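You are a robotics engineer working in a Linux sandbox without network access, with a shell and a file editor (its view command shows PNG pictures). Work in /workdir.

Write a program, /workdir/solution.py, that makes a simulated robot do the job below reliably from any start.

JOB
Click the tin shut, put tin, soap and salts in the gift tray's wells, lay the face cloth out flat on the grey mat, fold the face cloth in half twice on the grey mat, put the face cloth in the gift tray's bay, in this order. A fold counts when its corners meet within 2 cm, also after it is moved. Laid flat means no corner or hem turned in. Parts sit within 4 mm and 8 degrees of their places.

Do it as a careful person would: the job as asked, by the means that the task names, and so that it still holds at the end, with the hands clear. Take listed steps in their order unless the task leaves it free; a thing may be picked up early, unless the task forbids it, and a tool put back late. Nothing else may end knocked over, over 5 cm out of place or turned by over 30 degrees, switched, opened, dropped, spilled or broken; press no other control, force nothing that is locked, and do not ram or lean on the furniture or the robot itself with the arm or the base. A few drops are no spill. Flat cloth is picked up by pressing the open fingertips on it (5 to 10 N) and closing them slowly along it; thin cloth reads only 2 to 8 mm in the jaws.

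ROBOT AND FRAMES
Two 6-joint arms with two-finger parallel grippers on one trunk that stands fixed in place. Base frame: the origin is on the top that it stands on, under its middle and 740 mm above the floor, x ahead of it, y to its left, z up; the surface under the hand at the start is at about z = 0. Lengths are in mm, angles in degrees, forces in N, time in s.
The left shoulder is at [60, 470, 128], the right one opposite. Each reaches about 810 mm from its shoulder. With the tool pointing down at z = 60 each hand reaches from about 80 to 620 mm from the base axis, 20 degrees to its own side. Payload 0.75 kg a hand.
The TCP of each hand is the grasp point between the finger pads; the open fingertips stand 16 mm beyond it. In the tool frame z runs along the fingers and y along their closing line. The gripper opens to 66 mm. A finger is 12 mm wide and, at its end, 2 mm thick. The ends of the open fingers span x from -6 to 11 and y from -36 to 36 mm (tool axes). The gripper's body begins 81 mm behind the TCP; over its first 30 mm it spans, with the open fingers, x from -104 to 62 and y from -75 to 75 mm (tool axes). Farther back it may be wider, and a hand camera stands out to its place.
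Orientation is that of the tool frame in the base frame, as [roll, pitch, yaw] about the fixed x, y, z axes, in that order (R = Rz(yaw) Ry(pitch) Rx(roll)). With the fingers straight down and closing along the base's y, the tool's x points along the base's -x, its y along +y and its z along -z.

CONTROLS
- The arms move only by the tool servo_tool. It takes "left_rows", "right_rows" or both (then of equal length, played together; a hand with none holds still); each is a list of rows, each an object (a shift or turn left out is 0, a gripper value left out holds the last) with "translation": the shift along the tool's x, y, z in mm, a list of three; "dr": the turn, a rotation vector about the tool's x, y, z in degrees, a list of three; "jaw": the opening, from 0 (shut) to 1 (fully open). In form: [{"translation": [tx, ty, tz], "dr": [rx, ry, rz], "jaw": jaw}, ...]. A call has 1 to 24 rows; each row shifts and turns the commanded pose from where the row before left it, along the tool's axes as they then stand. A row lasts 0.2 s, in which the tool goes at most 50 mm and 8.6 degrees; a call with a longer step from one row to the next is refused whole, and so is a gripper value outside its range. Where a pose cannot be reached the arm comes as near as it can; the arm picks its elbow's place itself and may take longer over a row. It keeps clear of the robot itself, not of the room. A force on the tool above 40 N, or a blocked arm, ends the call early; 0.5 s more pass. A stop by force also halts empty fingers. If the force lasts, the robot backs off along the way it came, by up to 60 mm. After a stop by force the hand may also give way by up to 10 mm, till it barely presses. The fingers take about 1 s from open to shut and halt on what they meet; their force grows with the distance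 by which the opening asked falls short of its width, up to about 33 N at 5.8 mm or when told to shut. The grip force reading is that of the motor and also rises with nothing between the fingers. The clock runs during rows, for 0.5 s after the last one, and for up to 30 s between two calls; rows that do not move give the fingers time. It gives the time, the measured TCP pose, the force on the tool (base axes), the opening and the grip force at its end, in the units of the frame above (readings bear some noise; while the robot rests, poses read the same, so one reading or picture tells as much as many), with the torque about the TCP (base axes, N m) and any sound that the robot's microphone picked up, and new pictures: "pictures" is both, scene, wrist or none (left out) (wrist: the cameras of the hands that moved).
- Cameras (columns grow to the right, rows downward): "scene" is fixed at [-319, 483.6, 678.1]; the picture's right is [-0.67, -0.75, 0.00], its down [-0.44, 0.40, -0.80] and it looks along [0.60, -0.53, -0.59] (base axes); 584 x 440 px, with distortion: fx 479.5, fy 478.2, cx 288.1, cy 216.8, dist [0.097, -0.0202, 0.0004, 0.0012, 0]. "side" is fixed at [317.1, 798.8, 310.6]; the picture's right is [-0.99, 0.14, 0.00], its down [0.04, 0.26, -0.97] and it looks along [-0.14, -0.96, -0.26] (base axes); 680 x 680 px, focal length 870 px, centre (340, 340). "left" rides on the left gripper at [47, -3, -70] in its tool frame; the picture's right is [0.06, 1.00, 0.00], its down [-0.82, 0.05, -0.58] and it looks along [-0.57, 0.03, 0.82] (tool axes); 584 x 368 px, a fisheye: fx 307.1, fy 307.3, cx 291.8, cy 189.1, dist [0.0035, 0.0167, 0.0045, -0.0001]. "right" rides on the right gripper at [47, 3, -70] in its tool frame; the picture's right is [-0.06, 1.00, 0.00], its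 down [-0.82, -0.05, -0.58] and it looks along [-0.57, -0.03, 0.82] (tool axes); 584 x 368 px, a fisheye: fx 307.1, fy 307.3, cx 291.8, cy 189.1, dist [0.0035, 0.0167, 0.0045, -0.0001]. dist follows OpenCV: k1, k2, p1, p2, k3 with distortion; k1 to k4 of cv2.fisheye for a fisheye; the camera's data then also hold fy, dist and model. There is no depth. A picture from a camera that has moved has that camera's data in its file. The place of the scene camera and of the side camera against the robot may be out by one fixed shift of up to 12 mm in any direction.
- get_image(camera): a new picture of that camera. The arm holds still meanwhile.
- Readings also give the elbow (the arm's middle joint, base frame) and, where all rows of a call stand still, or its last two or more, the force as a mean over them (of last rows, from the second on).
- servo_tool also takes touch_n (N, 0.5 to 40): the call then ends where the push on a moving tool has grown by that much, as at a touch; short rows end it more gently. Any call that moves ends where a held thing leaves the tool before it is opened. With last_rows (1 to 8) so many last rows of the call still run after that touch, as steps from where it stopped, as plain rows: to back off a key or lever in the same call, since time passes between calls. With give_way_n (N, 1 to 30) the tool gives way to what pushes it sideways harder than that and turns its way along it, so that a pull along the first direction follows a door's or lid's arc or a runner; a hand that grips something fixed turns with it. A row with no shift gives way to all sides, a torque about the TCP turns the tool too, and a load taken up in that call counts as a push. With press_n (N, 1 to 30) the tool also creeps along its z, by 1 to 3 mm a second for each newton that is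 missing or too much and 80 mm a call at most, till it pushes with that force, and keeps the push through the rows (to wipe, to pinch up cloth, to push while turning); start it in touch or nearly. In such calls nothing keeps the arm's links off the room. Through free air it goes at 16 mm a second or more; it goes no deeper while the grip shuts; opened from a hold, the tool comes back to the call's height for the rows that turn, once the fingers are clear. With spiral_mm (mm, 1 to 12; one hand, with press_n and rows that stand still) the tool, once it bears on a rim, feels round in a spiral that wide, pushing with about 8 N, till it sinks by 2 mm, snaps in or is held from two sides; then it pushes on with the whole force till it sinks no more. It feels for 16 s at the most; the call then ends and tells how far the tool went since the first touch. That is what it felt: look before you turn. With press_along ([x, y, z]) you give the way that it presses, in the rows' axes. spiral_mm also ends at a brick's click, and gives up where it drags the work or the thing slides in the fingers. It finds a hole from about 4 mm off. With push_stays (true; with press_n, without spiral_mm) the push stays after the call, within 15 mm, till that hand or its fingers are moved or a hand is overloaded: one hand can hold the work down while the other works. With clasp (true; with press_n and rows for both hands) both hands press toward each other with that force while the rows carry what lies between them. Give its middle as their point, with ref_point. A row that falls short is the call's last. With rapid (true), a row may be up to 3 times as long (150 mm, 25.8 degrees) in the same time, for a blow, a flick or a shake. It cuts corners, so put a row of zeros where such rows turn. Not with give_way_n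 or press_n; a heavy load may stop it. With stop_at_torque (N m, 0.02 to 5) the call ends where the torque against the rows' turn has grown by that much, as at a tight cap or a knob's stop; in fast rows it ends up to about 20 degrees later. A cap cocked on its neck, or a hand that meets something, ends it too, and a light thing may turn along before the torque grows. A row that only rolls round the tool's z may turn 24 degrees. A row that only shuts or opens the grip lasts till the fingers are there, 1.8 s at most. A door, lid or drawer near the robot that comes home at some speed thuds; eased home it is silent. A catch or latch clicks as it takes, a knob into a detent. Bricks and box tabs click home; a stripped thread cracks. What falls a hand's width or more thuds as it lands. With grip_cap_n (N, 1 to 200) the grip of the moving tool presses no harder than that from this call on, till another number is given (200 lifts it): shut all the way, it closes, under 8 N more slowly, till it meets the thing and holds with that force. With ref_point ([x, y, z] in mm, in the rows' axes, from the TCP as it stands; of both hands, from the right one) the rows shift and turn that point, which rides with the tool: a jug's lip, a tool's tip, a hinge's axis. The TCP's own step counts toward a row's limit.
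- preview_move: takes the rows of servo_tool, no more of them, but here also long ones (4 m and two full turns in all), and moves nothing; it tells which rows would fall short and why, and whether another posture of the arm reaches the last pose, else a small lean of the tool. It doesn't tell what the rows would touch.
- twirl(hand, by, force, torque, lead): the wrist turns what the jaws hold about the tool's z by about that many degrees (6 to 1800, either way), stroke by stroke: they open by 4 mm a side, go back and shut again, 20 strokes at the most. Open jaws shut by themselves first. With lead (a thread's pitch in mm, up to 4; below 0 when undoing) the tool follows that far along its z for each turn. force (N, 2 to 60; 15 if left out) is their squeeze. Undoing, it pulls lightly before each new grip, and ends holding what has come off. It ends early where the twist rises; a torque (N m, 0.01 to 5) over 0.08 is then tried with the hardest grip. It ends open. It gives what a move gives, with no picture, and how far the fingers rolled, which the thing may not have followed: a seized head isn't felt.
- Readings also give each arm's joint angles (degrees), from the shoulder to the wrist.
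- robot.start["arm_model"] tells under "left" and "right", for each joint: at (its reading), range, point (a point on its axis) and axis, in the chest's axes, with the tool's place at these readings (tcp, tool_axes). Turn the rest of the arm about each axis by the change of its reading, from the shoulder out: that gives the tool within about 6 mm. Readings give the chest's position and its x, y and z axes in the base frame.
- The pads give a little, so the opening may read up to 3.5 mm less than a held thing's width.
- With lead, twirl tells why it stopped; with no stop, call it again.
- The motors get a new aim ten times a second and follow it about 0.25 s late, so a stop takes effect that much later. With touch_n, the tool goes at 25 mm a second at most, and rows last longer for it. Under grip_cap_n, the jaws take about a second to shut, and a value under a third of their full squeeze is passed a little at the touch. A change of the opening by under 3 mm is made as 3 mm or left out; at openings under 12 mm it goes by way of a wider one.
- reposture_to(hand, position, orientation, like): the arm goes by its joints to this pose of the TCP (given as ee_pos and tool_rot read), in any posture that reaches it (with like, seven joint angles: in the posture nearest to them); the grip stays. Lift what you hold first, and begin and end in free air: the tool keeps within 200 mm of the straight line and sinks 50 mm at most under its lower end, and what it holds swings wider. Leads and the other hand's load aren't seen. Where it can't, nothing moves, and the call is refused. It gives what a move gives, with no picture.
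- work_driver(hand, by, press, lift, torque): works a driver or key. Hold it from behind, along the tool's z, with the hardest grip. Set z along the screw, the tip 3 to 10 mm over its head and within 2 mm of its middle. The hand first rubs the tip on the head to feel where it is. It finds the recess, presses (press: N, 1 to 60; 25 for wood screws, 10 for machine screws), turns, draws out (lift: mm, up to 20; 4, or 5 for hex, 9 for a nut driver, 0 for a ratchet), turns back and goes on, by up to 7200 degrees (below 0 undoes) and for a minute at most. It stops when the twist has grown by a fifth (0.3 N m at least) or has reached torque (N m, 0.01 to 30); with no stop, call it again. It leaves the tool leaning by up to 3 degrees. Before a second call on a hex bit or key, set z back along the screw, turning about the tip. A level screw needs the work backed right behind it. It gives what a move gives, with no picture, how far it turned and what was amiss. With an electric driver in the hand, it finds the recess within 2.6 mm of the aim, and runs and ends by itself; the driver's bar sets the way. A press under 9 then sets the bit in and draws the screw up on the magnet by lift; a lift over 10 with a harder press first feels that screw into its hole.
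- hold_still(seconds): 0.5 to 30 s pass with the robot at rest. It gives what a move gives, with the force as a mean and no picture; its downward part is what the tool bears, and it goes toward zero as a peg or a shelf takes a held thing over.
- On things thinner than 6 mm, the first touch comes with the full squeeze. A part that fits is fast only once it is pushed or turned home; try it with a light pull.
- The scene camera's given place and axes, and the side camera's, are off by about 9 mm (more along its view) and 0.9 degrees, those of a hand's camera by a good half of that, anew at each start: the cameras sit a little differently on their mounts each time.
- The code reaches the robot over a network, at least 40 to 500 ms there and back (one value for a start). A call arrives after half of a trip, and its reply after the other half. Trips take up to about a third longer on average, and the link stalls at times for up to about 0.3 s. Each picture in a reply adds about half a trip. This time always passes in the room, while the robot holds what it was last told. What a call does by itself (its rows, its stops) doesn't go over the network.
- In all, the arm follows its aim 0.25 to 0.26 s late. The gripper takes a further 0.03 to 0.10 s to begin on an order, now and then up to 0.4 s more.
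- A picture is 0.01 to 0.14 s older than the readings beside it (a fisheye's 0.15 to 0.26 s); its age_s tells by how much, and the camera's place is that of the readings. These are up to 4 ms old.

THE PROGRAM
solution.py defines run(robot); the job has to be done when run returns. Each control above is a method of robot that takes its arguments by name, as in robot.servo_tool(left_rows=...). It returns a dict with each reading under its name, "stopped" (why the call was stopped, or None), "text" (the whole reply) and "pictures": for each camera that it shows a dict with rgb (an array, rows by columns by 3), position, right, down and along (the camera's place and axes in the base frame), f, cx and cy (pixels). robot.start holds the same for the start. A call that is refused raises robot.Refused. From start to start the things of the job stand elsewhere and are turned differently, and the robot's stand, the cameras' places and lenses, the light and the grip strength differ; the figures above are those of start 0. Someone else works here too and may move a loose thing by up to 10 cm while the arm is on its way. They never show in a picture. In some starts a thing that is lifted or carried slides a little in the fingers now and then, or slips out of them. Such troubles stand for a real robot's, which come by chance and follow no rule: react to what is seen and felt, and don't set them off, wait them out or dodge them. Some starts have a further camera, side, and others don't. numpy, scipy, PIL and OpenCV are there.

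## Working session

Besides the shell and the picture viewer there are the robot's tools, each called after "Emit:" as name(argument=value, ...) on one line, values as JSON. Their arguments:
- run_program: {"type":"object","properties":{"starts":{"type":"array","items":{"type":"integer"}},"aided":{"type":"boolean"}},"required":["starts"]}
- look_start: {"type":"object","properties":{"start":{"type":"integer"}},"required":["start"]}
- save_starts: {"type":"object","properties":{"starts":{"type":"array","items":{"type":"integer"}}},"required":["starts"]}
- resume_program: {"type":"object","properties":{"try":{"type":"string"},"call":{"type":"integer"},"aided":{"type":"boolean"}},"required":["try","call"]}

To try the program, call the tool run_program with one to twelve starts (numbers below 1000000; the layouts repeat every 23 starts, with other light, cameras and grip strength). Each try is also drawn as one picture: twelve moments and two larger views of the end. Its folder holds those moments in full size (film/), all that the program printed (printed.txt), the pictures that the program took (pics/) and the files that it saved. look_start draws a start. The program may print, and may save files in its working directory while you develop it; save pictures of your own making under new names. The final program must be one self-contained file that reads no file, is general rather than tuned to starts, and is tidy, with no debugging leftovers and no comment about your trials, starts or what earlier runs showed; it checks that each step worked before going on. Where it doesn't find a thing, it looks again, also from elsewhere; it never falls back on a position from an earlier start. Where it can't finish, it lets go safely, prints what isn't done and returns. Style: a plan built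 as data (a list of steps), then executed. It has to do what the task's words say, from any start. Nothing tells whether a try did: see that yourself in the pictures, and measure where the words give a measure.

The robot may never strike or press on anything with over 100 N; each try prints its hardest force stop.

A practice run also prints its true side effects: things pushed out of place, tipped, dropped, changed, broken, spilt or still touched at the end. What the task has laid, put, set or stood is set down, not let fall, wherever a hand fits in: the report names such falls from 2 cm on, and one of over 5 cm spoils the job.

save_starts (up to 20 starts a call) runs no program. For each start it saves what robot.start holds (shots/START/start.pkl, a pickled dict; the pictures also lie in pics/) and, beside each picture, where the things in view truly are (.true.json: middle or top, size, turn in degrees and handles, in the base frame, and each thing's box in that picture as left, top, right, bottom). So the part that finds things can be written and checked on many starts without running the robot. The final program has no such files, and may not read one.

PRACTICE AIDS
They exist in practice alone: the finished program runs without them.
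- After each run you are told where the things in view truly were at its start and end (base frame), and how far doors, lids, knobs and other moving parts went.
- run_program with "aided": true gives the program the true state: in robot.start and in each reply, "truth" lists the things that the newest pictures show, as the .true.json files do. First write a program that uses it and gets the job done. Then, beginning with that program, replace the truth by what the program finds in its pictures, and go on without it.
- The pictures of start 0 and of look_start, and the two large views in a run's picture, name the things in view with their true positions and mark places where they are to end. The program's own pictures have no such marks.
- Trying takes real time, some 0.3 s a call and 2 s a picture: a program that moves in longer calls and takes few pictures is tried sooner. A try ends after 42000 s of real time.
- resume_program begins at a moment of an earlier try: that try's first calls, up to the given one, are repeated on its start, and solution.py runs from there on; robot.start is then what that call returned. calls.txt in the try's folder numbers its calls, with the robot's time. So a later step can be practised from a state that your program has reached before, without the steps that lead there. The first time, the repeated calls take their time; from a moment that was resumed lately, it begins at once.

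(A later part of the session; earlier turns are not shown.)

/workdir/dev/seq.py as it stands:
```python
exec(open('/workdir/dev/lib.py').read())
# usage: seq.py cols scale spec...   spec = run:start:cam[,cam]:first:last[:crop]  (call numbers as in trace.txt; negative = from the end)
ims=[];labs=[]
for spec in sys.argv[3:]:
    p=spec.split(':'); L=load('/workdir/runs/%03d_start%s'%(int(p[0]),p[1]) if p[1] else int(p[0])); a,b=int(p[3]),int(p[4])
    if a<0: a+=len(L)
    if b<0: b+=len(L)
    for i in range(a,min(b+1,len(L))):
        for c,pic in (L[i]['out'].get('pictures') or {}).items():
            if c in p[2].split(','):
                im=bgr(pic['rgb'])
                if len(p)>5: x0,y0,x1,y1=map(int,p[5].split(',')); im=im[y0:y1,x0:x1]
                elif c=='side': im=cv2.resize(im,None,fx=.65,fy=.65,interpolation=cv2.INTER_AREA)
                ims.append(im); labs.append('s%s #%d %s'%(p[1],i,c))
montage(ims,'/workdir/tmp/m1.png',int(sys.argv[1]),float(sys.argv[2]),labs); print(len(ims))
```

Emit:
run_program(starts=[0,1,2,3,4,5], aided=true)

```text
start 0: the program crashed; ended at 120 s after 67 calls; force stops 0; side effects: none; picture: runs/009_start0/film.png
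truly, at the start (base frame, mm): scrub tin middle [314.0, 137.0, 23.0], turned 147.0 degrees; soap bar middle [282.0, 269.0, 20.0], turned 139.0 degrees; bath salt tube middle [228.0, 189.0, 37.0], turned 147.0 degrees; tin lid middle [364.0, 220.0, 12.0], turned 147.0 degrees; face cloth middle [283.0, -546.0, 22.0], its own corners [[252.0, -615.0, 6.0], [335.0, -558.0, 3.0], [316.0, -409.0, 3.0], [188.0, -594.0, 5.0]], 33% lying open; grey mat top [185.0, -160.0, 0.0], turned 90.0 degrees; gift tray's bay top [300.0, 209.0, 6.0], turned 147.0 degrees; gift tray middle [278.0, 174.0, 12.0], turned 147.0 degrees
truly, at the end (base frame, mm): scrub tin middle [279.0, 47.0, 34.0], turned 150.0 degrees; soap bar middle [215.0, 89.0, 33.0], turned 148.0 degrees; bath salt tube middle [228.0, 187.0, 37.0], turned 147.0 degrees; tin lid middle [278.0, 51.0, 49.0], turned 150.0 degrees; face cloth middle [283.0, -546.0, 22.0], its own corners [[252.0, -615.0, 6.0], [335.0, -558.0, 3.0], [316.0, -409.0, 3.0], [188.0, -594.0, 5.0]], 33% lying open; grey mat top [185.0, -160.0, 0.0], turned 90.0 degrees; gift tray's bay top [300.0, 207.0, 6.0], turned 148.0 degrees; gift tray middle [278.0, 172.0, 12.0], turned 148.0 degrees
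wall 406 s | ! the lid sank 6.8 [ 0.5 -0.3] / ! pressed 20.6 [ 3.6 -4.6] False / ! the shut tin sank 0.6 [ 3.  -4.9] / ! spiral 8.2 [ 0.7 -0.9] / ! the soap sank -0.1 [ 0.1 -0.4] / ! spiral 5.1 [-1.  -2.6] / ! not found the salts
Traceback (most recent call last):
  File "solution.py", line 1108, in run
    return _run(log)
  File "solution.py", line 1074, in run
    held,y=pick(W,L,SALTS,(50,14,0,6)); put(W,L,SALTS,held,SALTS_WELL,24,any_(y),0); tr(rig,'bath salt tube')
           ~~~~^^^^^^^^^^^^^^^^^^^^^^^
  File "solution.py", line 1039, in pick
    rig=W.rig; place,loc=locate(W,arm,part,guess); g=hover(W,arm,part,place); top=part.height-part.grip_height
               ^^^^^^^^^
TypeError: cannot unpack non-iterable NoneType object

start 1: the program crashed; ended at 131 s after 66 calls; force stops 0; side effects: none; picture: runs/009_start1/film.png
truly, at the start (base frame, mm): scrub tin middle [242.0, 87.0, 23.0], turned 88.0 degrees; soap bar middle [340.0, 181.0, 20.0], turned 80.0 degrees; bath salt tube middle [244.0, 187.0, 37.0], turned 88.0 degrees; tin lid middle [339.0, 85.0, 12.0], turned 88.0 degrees; face cloth middle [306.0, -437.0, 22.0], its own corners [[272.0, -508.0, 3.0], [355.0, -454.0, 3.0], [352.0, -302.0, 3.0], [209.0, -481.0, 4.0]], 33% lying open; grey mat top [185.0, -110.0, 0.0], turned 90.0 degrees; gift tray's bay top [297.0, 135.0, 6.0], turned 88.0 degrees; gift tray middle [256.0, 136.0, 12.0], turned 88.0 degrees; cotton bud pot middle [675.0, -380.0, 48.0], turned -75.0 degrees
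truly, at the end (base frame, mm): scrub tin middle [144.0, 79.0, 36.0], turned 84.0 degrees; soap bar middle [154.0, 148.0, 38.0], turned 90.0 degrees; bath salt tube middle [244.0, 190.0, 37.0], turned 86.0 degrees; tin lid middle [147.0, 74.0, 52.0], turned 99.0 degrees; face cloth middle [306.0, -437.0, 22.0], its own corners [[272.0, -508.0, 3.0], [355.0, -454.0, 3.0], [352.0, -302.0, 3.0], [209.0, -481.0, 4.0]], 33% lying open; grey mat top [185.0, -110.0, 0.0], turned 90.0 degrees; gift tray's bay top [296.0, 136.0, 6.0], turned 86.0 degrees; gift tray middle [255.0, 139.0, 12.0], turned 86.0 degrees; cotton bud pot middle [675.0, -380.0, 48.0], turned -75.0 degrees; jar candle middle [665.0, -500.0, 45.0], turned -100.0 degrees
wall 426 s | ! the lid sank 2.5 [ 1.5 -4.4] / ! pressed 10.3 [ 4.9 -9. ] False / ! moved the shut tin 8 / ! the shut tin sank 0.7 [ 1.4 -2.7] / ! spiral 5.7 [-1.4 -0.8] / ! the soap sank 0.2 [-0.1 -2.4] / ! spiral 0.4 [4.5 1.6] / ! not found the salts
Traceback (most recent call last):
  File "solution.py", line 1108, in run
    return _run(log)
  File "solution.py", line 1074, in run
    held,y=pick(W,L,SALTS,(50,14,0,6)); put(W,L,SALTS,held,SALTS_WELL,24,any_(y),0); tr(rig,'bath salt tube')
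           ~~~~^^^^^^^^^^^^^^^^^^^^^^^
  File "solution.py", line 1039, in pick
    rig=W.rig; place,loc=locate(W,arm,part,guess); g=hover(W,arm,part,place); top=part.height-part.grip_height
               ^^^^^^^^^
TypeError: cannot unpack non-iterable NoneType object

start 2: the program crashed; ended at 116 s after 66 calls; force stops 0; side effects: none; picture: runs/009_start2/film.png
truly, at the start (base frame, mm): scrub tin middle [237.0, 245.0, 23.0], turned 31.0 degrees; soap bar middle [369.0, 215.0, 20.0], turned 23.0 degrees; bath salt tube middle [321.0, 298.0, 37.0], turned 31.0 degrees; tin lid middle [289.0, 163.0, 12.0], turned 31.0 degrees; face cloth middle [350.0, -418.0, 20.0], its own corners [[304.0, -480.0, 3.0], [399.0, -447.0, 3.0], [419.0, -292.0, 3.0], [246.0, -448.0, 4.0]], 35% lying open; grey mat top [185.0, -110.0, 0.0], turned 90.0 degrees; gift tray's bay top [307.0, 225.0, 6.0], turned 31.0 degrees; gift tray middle [286.0, 260.0, 12.0], turned 31.0 degrees
truly, at the end (base frame, mm): scrub tin middle [172.0, 314.0, 29.0], turned 33.0 degrees; soap bar middle [338.0, 247.0, 20.0], turned 25.0 degrees; bath salt tube middle [321.0, 298.0, 37.0], turned 31.0 degrees; tin lid middle [172.0, 314.0, 44.0], turned 31.0 degrees; face cloth middle [350.0, -418.0, 20.0], its own corners [[304.0, -480.0, 3.0], [399.0, -447.0, 3.0], [419.0, -292.0, 3.0], [246.0, -448.0, 4.0]], 35% lying open; grey mat top [185.0, -110.0, 0.0], turned 90.0 degrees; gift tray's bay top [307.0, 225.0, 6.0], turned 31.0 degrees; gift tray middle [286.0, 260.0, 12.0], turned 31.0 degrees; cotton bud pot middle [675.0, -380.0, 48.0], turned -75.0 degrees; jar candle middle [665.0, -500.0, 45.0], turned -100.0 degrees
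wall 357 s | ! the lid sank 7.1 [ 0.1 -1.1] / ! pressed 21.1 [ 2.6 -3.9] False / ! the shut tin sank 1.0 [ 2.9 -3.6] / ! spiral 13.7 [-2.2 -2.2] / ! the soap sank 5.3 [ 4.4 -1.9] / ! moved the salts 364
Traceback (most recent call last):
  File "solution.py", line 1108, in run
    return _run(log)
  File "solution.py", line 1074, in run
    held,y=pick(W,L,SALTS,(50,14,0,6)); put(W,L,SALTS,held,SALTS_WELL,24,any_(y),0); tr(rig,'bath salt tube')
           ~~~~^^^^^^^^^^^^^^^^^^^^^^^
  File "solution.py", line 1039, in pick
    rig=W.rig; place,loc=locate(W,arm,part,guess); g=hover(W,arm,part,place); top=part.height-part.grip_height
                         ~~~~~~^^^^^^^^^^^^^^^^^^
  File "solution.py", line 1031, in locate
    g=hover(W,arm,part,place); h=shifted(g,-heading(g[3])*0,up=part.height-part.grip_height+30); h[2]=max(h[2],80)
  File "solution.py", line 1027, in hover
    return best_yaw(W,arm,place[:2,3],place[2,3]+part.grip_height,yaws)
  File "solution.py", line 1024, in best_yaw
    return min(c,key=lambda q:abs(q[3]-arm.outward(p)))
ValueError: min() iterable argument is empty

start 3: the program crashed; ended at 106 s after 66 calls; force stops 0; side effects: none; picture: runs/009_start3/film.png
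truly, at the start (base frame, mm): scrub tin middle [267.0, 243.0, 23.0], turned -96.0 degrees; soap bar middle [164.0, 155.0, 20.0], turned -104.0 degrees; bath salt tube middle [259.0, 143.0, 37.0], turned -96.0 degrees; tin lid middle [170.0, 250.0, 12.0], turned -96.0 degrees; face cloth middle [283.0, -552.0, 21.0], its own corners [[271.0, -627.0, 5.0], [336.0, -551.0, 3.0], [284.0, -411.0, 3.0], [194.0, -623.0, 4.0]], 34% lying open; grey mat top [185.0, -210.0, 0.0], turned 90.0 degrees; gift tray's bay top [209.0, 198.0, 6.0], turned -96.0 degrees; gift tray middle [250.0, 194.0, 12.0], turned -96.0 degrees
truly, at the end (base frame, mm): scrub tin middle [262.0, 247.0, 23.0], turned -94.0 degrees; soap bar middle [351.0, 178.0, 28.0], turned -97.0 degrees; bath salt tube middle [256.0, 144.0, 37.0], turned -95.0 degrees; tin lid middle [359.0, 253.0, 26.0], turned -90.0 degrees; face cloth middle [283.0, -552.0, 21.0], its own corners [[271.0, -627.0, 5.0], [336.0, -551.0, 3.0], [284.0, -411.0, 3.0], [194.0, -623.0, 4.0]], 34% lying open; grey mat top [185.0, -210.0, 0.0], turned 90.0 degrees; gift tray's bay top [206.0, 199.0, 6.0], turned -95.0 degrees; gift tray middle [247.0, 195.0, 12.0], turned -95.0 degrees
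wall 360 s | ! the lid sank 0.4 [ 1.5 -0.7] / ! pressed 23.8 [ 3.4 -3.7] False / ! the shut tin sank 6.3 [ 2.3 -1.6] / ! the soap sank 0.3 [-0.7 -2. ] / ! spiral 2.4 [-2.2  0.7] / ! moved the salts 486
Traceback (most recent call last):
  File "solution.py", line 1108, in run
    return _run(log)
  File "solution.py", line 1074, in run
    held,y=pick(W,L,SALTS,(50,14,0,6)); put(W,L,SALTS,held,SALTS_WELL,24,any_(y),0); tr(rig,'bath salt tube')
           ~~~~^^^^^^^^^^^^^^^^^^^^^^^
  File "solution.py", line 1039, in pick
    rig=W.rig; place,loc=locate(W,arm,part,guess); g=hover(W,arm,part,place); top=part.height-part.grip_height
                         ~~~~~~^^^^^^^^^^^^^^^^^^
  File "solution.py", line 1031, in locate
    g=hover(W,arm,part,place); h=shifted(g,-heading(g[3])*0,up=part.height-part.grip_height+30); h[2]=max(h[2],80)
  File "solution.py", line 1027, in hover
    return best_yaw(W,arm,place[:2,3],place[2,3]+part.grip_height,yaws)
  File "solution.py", line 1024, in best_yaw
    return min(c,key=lambda q:abs(q[3]-arm.outward(p)))
ValueError: min() iterable argument is empty

start 4: the program crashed; ended at 129 s after 66 calls; force stops 0; side effects: none; picture: runs/009_start4/film.png
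truly, at the start (base frame, mm): scrub tin middle [204.0, 263.0, 23.0], turned -86.0 degrees; soap bar middle [117.0, 158.0, 20.0], turned -94.0 degrees; bath salt tube middle [213.0, 163.0, 37.0], turned -86.0 degrees; tin lid middle [108.0, 254.0, 12.0], turned -86.0 degrees; face cloth middle [310.0, -505.0, 20.0], its own corners [[286.0, -575.0, 4.0], [364.0, -515.0, 3.0], [335.0, -363.0, 3.0], [205.0, -560.0, 4.0]], 35% lying open; grey mat top [185.0, -210.0, 0.0], turned 90.0 degrees; gift tray's bay top [155.0, 209.0, 6.0], turned -86.0 degrees; gift tray middle [196.0, 212.0, 12.0], turned -86.0 degrees; cotton bud pot middle [675.0, -480.0, 48.0], turned -75.0 degrees
truly, at the end (base frame, mm): scrub tin middle [297.0, 287.0, 29.0], turned -57.0 degrees; soap bar middle [303.0, 214.0, 28.0], turned -86.0 degrees; bath salt tube middle [214.0, 163.0, 37.0], turned -86.0 degrees; tin lid middle [297.0, 287.0, 44.0], turned -28.0 degrees; face cloth middle [310.0, -505.0, 20.0], its own corners [[286.0, -575.0, 4.0], [364.0, -515.0, 3.0], [335.0, -363.0, 3.0], [205.0, -560.0, 4.0]], 35% lying open; grey mat top [185.0, -210.0, 0.0], turned 90.0 degrees; gift tray's bay top [155.0, 209.0, 6.0], turned -86.0 degrees; gift tray middle [196.0, 212.0, 12.0], turned -86.0 degrees; cotton bud pot middle [675.0, -480.0, 48.0], turned -75.0 degrees
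wall 396 s | ! the lid sank 6.5 [-1.2 -0.6] / ! pressed 17.7 [ 1.1 -3.3] False / ! the shut tin sank 1.4 [ 1.6 -0.8] / ! spiral 7.5 [-2.3  2.7] / ! the soap sank 2.4 [ 0.3 -0.6] / ! spiral 11.8 [1. 2.] / ! moved the salts 202
Traceback (most recent call last):
  File "solution.py", line 1108, in run
    return _run(log)
  File "solution.py", line 1074, in run
    held,y=pick(W,L,SALTS,(50,14,0,6)); put(W,L,SALTS,held,SALTS_WELL,24,any_(y),0); tr(rig,'bath salt tube')
           ~~~~^^^^^^^^^^^^^^^^^^^^^^^
  File "solution.py", line 1039, in pick
    rig=W.rig; place,loc=locate(W,arm,part,guess); g=hover(W,arm,part,place); top=part.height-part.grip_height
                         ~~~~~~^^^^^^^^^^^^^^^^^^
  File "solution.py", line 1031, in locate
    g=hover(W,arm,part,place); h=shifted(g,-heading(g[3])*0,up=part.height-part.grip_height+30); h[2]=max(h[2],80)
  File "solution.py", line 1027, in hover
    return best_yaw(W,arm,place[:2,3],place[2,3]+part.grip_height,yaws)
  File "solution.py", line 1024, in best_yaw
    return min(c,key=lambda q:abs(q[3]-arm.outward(p)))
ValueError: min() iterable argument is empty

start 5: the program crashed; ended at 138 s after 70 calls; force stops 0; side effects: none; picture: runs/009_start5/film.png
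truly, at the start (base frame, mm): scrub tin middle [288.0, 172.0, 23.0], turned 105.0 degrees; soap bar middle [354.0, 290.0, 20.0], turned 97.0 degrees; bath salt tube middle [261.0, 268.0, 37.0], turned 105.0 degrees; tin lid middle [381.0, 198.0, 12.0], turned 105.0 degrees; face cloth middle [271.0, -333.0, 21.0], its own corners [[260.0, -407.0, 5.0], [327.0, -338.0, 3.0], [285.0, -192.0, 3.0], [179.0, -399.0, 5.0]], 35% lying open; grey mat top [185.0, -60.0, 0.0], turned 90.0 degrees; gift tray's bay top [327.0, 233.0, 6.0], turned 105.0 degrees; gift tray middle [287.0, 223.0, 12.0], turned 105.0 degrees; cotton bud pot middle [675.0, -330.0, 48.0], turned -75.0 degrees
truly, at the end (base frame, mm): scrub tin middle [202.0, 130.0, 29.0], turned 106.0 degrees; soap bar middle [189.0, 202.0, 33.0], turned 105.0 degrees; bath salt tube middle [261.0, 267.0, 37.0], turned 105.0 degrees; tin lid middle [202.0, 130.0, 44.0], turned 106.0 degrees; face cloth middle [271.0, -333.0, 21.0], its own corners [[260.0, -407.0, 5.0], [327.0, -338.0, 3.0], [285.0, -192.0, 3.0], [179.0, -399.0, 5.0]], 35% lying open; grey mat top [185.0, -60.0, 0.0], turned 90.0 degrees; gift tray's bay top [327.0, 233.0, 6.0], turned 105.0 degrees; gift tray middle [287.0, 222.0, 12.0], turned 105.0 degrees; jar candle middle [665.0, -450.0, 45.0], turned -100.0 degrees; cotton bud pot middle [675.0, -330.0, 48.0], turned -75.0 degrees
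wall 473 s | ! the lid sank 5.1 [ 0.8 -0.8] / ! pressed 28.1 [ 4.5 -5. ] False / ! the shut tin sank 0.5 [ 4.2 -5.9] / ! spiral 6.9 [ 0.1 -2.8] / ! the soap sank -3.1 [ 1.5 -2.7] / ! spiral 1.8 [ 3.9 -2.8] / ! moved the salts 498
Traceback (most recent call last):
  File "solution.py", line 1108, in run
    return _run(log)
  File "solution.py", line 1074, in run
    held,y=pick(W,L,SALTS,(50,14,0,6)); put(W,L,SALTS,held,SALTS_WELL,24,any_(y),0); tr(rig,'bath salt tube')
           ~~~~^^^^^^^^^^^^^^^^^^^^^^^
  File "solution.py", line 1039, in pick
    rig=W.rig; place,loc=locate(W,arm,part,guess); g=hover(W,arm,part,place); top=part.height-part.grip_height
                         ~~~~~~^^^^^^^^^^^^^^^^^^
  File "solution.py", line 1031, in locate
    g=hover(W,arm,part,place); h=shifted(g,-heading(g[3])*0,up=part.height-part.grip_height+30); h[2]=max(h[2],80)
  File "solution.py", line 1027, in hover
    return best_yaw(W,arm,place[:2,3],place[2,3]+part.grip_height,yaws)
  File "solution.py", line 1024, in best_yaw
    return min(c,key=lambda q:abs(q[3]-arm.outward(p)))
ValueError: min() iterable argument is empty
```

```bash
cd /workdir && grep -v '^CAL' runs/009_start0/trace.txt | cut -c1-230 | head -112; python3 dev/seq.py 4 0.8 9:0:left:2:66
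```

```text
#1 t2.4 w5 L [272.  416.  235.8] F[ 5. -2.  2.] g66.1/0 R [ 261.9 -424.7  236. ] F[3. 2. 3.] g66.1/0  
#2 t5.2 w16 L [316.6 137.4  92.8] F[-0. -1.  4.] g66.1/0 ['left'] 
   tray 152 0.83 [0.1 1.3 0.2] [ 0.1 -0.  -0. ]
   found the tin (array([-50.6,  12. ]), 24.2) 0.83
#3 t7.5 w23 L [367.  219.2  95.4] F[ 1. -2.  4.] g66.1/0 ['left'] 
   tray 105 0.72 [0.1 1.4 0.1] [-0.2 -0.3 -0.1]
   found the lid (array([-49. , -85.2]), 6.9) 0.94
#4 t9.5 w28 L [366.2 214.8  43.6] F[0. 0. 3.] g66.1/0  
#5 t10.5 w31 L [367.3 216.9  41.8] F[ 1. -0.  3.] g66.1/0  
#6 t11.3 w34 L [367.2 217.   41.7] F[ 0. -2.  3.] g66.1/0 ['left'] 
   tray 57 0.93 [-0.7 -0.  -0.3] [ 0.4  0.5 -0.4]
   again (array([-48.9, -84.2]), array([ 1. , -0.3, -0.5])) 0.9532860195932447
#7 t12.7 w37 L [367.2 216.8  30. ] F[ 2. -1.  2.] g66.1/0  
   miss [0.3 0.5 0.6 0.1 0.1 0. ]
#8 t13.6 w39 L [366.9 215.8  23.7] F[ 1. -1.  3.] g66.1/0  
   miss [-0.  -0.5 -0.7  0.1  0.1  0.1]
#9 t15.3 w46 L [366.6 216.1  23.2] F[-1.  1.  7.] g50.5/33 ['left'] 
   miss [-0.3 -0.2 -1.2  0.1  0.1  0.1] gap 50.5
   held [ 3.4  0.4 16.8]
#10 t16.5 w50 L [366.8 217.2  67.1] F[ 2.  0. -5.] g50.5/33  
#11 t18.6 w61 L [313.2 134.6  94.8] F[-4.  6. -1.] g50.5/33  
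#12 t19.9 w66 L [319.3 134.1  74.3] F[0. 0. 3.] g50.5/33 ['left'] 
   gap 50.5
   tray 66 0.53 [-0.1  1.2  0.1] [ 0.1  0.1 -0.1]
#13 t21.1 w70 L [314.7 132.4  66.6] F[0. 0. 3.] g50.5/33  
   miss [-0.8 -1.2  0.2  0.1 -0.  -0.2]
#14 t22.1 w72 L [315.3 134.2  62.2] F[ 1. -1.  3.] g50.5/33  
   miss [-0.1  0.8 -0.2 -0.2  0.3  0.2]
#15 t23.1 w75 L [314.8 135.2  57.4] F[-3.  5.  1.] g50.5/33  
#16 t24.1 w78 L [315.7 134.5  57.6] F[ 2. -1. -5.] g50.5/33  
#17 t25.0 w81 L [315.  131.1  61. ] F[ 4. -7. -3.] g50.5/33  
#18 t26.0 w84 L [315.5 134.7  60.9] F[-2.  2.  0.] g50.5/33  
   miss [ 0.   1.3  1.5 -0.1  0.2  0.4]
#19 t26.8 w87 L [315.5 134.7  60.8] F[-2.  3.  1.] g50.5/32 ['left'] 
#20 t29.0 w95 L [316.  133.1  50.6] F[ 0. -1.  4.] g50.5/33 ['left'] 
! the lid sank 6.8 [ 0.5 -0.3]
#21 t32.1 w109 L [318.9 129.2  36.9] F[-4.  5. 33.] g49.0/33 ['left'] heard: snap
! pressed 20.6 [ 3.6 -4.6] False
#22 t33.1 w114 L [318.9 129.2  37. ] F[-2.  2. 22.] g49.0/32  
   relieved [  3.7  -4.7 -22.6  -0.5   1.5  -1.4]
#23 t34.9 w119 L [319.2 129.3  37.2] F[-2.  3. -1.] g63.8/0  
   opened [  4.   -4.5 -22.4  -0.5   1.6  -1.2]
#24 t36.5 w124 L [317.2 131.8  77.5] F[ 1. -2. -5.] g63.8/0 ['left'] 
   miss [ -2.    3.  -20.3   0.4  -1.7   1.3]
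   truth tin lid [314.0, 136.0, 38.0] 148.0 0 [32.0, 45.0]
   truth scrub tin [314.0, 136.0, 23.0] 149.0 0 [6.0, 40.0]
#25 t37.9 w128 L [314.8 133.7  94.8] F[ 3. -4. -3.] g63.8/0 ['left'] 
   tray 146 0.81 [-0.3  1.4  0.5] [ 0.1 -0.1 -0. ]
   found the shut tin (array([-52.2,  13.1]), 17.2) 0.97
#26 t39.5 w132 L [317.8 129.7  69.6] F[ 1. -1.  2.] g63.8/0  
#27 t40.5 w135 L [315.  130.5  65.6] F[ 1. -0.  3.] g63.8/0  
#28 t41.2 w139 L [315.  130.6  65.4] F[ 1. -0.  3.] g63.8/0 ['left'] 
   tray 98 0.75 [-0.4  1.3  0.1] [ 0.1 -0.  -0.2]
   again (array([-52.7,  13.2]), array([ 0.5, -0.4, -0.3])) 0.9656240565738463
#29 t42.7 w144 L [315.8 129.8  48.6] F[ 1. -1.  3.] g63.8/0  
   miss [-0.1 -0.8  1.3 -0.1 -0.   0. ]
#30 t43.7 w146 L [315.1 130.8  42.8] F[ 0. -1.  3.] g63.8/0  
#31 t44.6 w147 L [316.8 131.2  41.7] F[-2.  3.  3.] g63.8/0  
#32 t45.6 w149 L [316.5 131.   42.8] F[-5.  5.  0.] g63.8/0  
   miss [ 0.5  0.4  0.5 -0.  -0.2  0. ]
#33 t47.5 w156 L [316.5 130.4  42.9] F[-4.  6.  1.] g50.5/33 ['left'] 
   miss [ 0.4 -0.3  0.6 -0.1 -0.3 -0.1] gap 50.5
   held [ 3.9 -0.1 36.1]
#34 t48.5 w159 L [313.6 131.4  65.8] F[ 2. -2. -6.] g50.5/33  
#35 t50.5 w168 L [280.2  44.7 115.9] F[-4.  9. -2.] g50.5/33  
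#36 t52.1 w173 L [278.6  46.2  78.7] F[ 0. -0.  2.] g50.5/32 ['left'] 
   gap 50.5
   tray 58 0.60 [0.2 1.4 0.4] [ 0.   0.1 -0.1]
#37 t53.3 w176 L [278.6  44.4  70.3] F[ 1. -0.  3.] g50.5/33  
   miss [0.9 0.2 0.4 0.1 0.1 0. ]
#38 t54.2 w178 L [277.9  44.1  65.9] F[ 0. -1.  3.] g50.5/32  
   miss [ 0.1 -0.2 -0.   0.1 -0.  -0.1]
#39 t55.2 w181 L [277.7  44.2  61.8] F[-1.  0.  2.] g50.5/33  
#40 t56.2 w183 L [276.8  44.   61.6] F[ 4. -7. -2.] g50.5/32  
#41 t57.2 w186 L [277.5  45.2  59.6] F[  6. -11.  -2.] g50.5/33  
#42 t58.2 w189 L [277.9  44.6  63.2] F[ 0. -2. -5.] g50.5/32  
   miss [ 0.2  0.4  0.3 -0.1  0.1  0.2]
#43 t58.9 w191 L [278.   44.4  63.6] F[ 1. -2. -6.] g50.5/33 ['left'] 
#44 t61.1 w198 L [280.5  39.7  60.5] F[ 0. -0.  5.] g50.5/33 ['left'] 
! the shut tin sank 0.6 [ 3.  -4.9]
#45 t78.2 w252 L [278.3  44.   53. ] F[-8.  7. 11.] g50.5/33 ['left'] the left tool went since the first touch: [-2.4, 4.5, -7.3]
! spiral 8.2 [ 0.7 -0.9]
#46 t79.2 w255 L [278.4  44.   53. ] F[-6.  7.  8.] g50.5/32  
   relieved [  0.7  -0.9 -10.2  -0.8   0.7  -2.4]
#47 t80.5 w259 L [278.4  44.   53. ] F[-0.  0.  0.] g63.5/0  
   opened [  0.7  -0.9 -10.2  -0.8   0.7  -2.4]
#48 t82.1 w263 L [283.1  49.8  92.8] F[ 2. -2. -4.] g63.5/0 ['left'] 
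   miss [  4.7   6.6 -21.    0.3  -0.7   2.8]
   truth scrub tin [279.0, 47.0, 34.0] 150.0 13 [9.0, 58.0]
#49 t85.5 w269 L [277.4 266.8  96. ] F[0. 0. 3.] g63.5/0 ['left'] 
   tray 208 0.81 [-1.   2.3 -0.5] [-0.1 -0.2  0.2]
   found the soap (array([ 48.2, -81.1]), 172.0) 0.97
#50 t87.4 w273 L [276.5 262.7  57.8] F[0. 0. 3.] g63.5/0  
#51 t88.2 w275 L [276.4 262.8  57.6] F[-0.  0.  2.] g63.5/0 ['left'] 
   tray 138 0.78 [-1.   2.7 -0.1] [-0.  -0.2  0.1]
   again (array([ 47.9, -81.7]), array([0.4, 0.1, 0.2])) 0.9679295970356646
#52 t89.5 w278 L [278.5 261.5  43.8] F[ 1. -0.  2.] g63.5/0  
   miss [ 0.9 -1.3  0.1  0.4 -0.1  0.1]
#53 t90.5 w280 L [277.4 262.7  39.7] F[ 1. -1.  2.] g63.5/0  
   miss [-0.2 -0.2  1.  -0.   0.1 -0. ]
#54 t91.9 w285 L [277.5 263.2  38.9] F[-0.  1.  6.] g39.1/33 ['left'] 
   miss [-0.1  0.2  0.2  0.1  0.1 -0.2] gap 39.1
   held [ 3.4  0.1 32.7]
#55 t93.1 w291 L [277.8 263.2  65.5] F[ 1. -1. -6.] g39.1/33  
#56 t95.9 w303 L [210.8  86.7 110.6] F[-3.  7. -1.] g39.1/33  
#57 t97.5 w311 L [213.9  84.5  74. ] F[0. 0. 2.] g39.1/33 ['left'] 
   gap 39.1
   tray 62 0.34 [-1.5  1.9  2.1] [-1.5 -0.5  0.2]
#58 t98.6 w314 L [211.4  84.9  65.8] F[-0. -0.  2.] g39.1/34  
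   miss [-0.7 -0.1 -0.2  0.  -0.2  0.2]
#59 t99.6 w316 L [211.6  84.6  62.2] F[ 1. -1.  2.] g39.1/33  
   miss [-0.5 -0.6  0.1  0.  -0.  -0.4]
25
```

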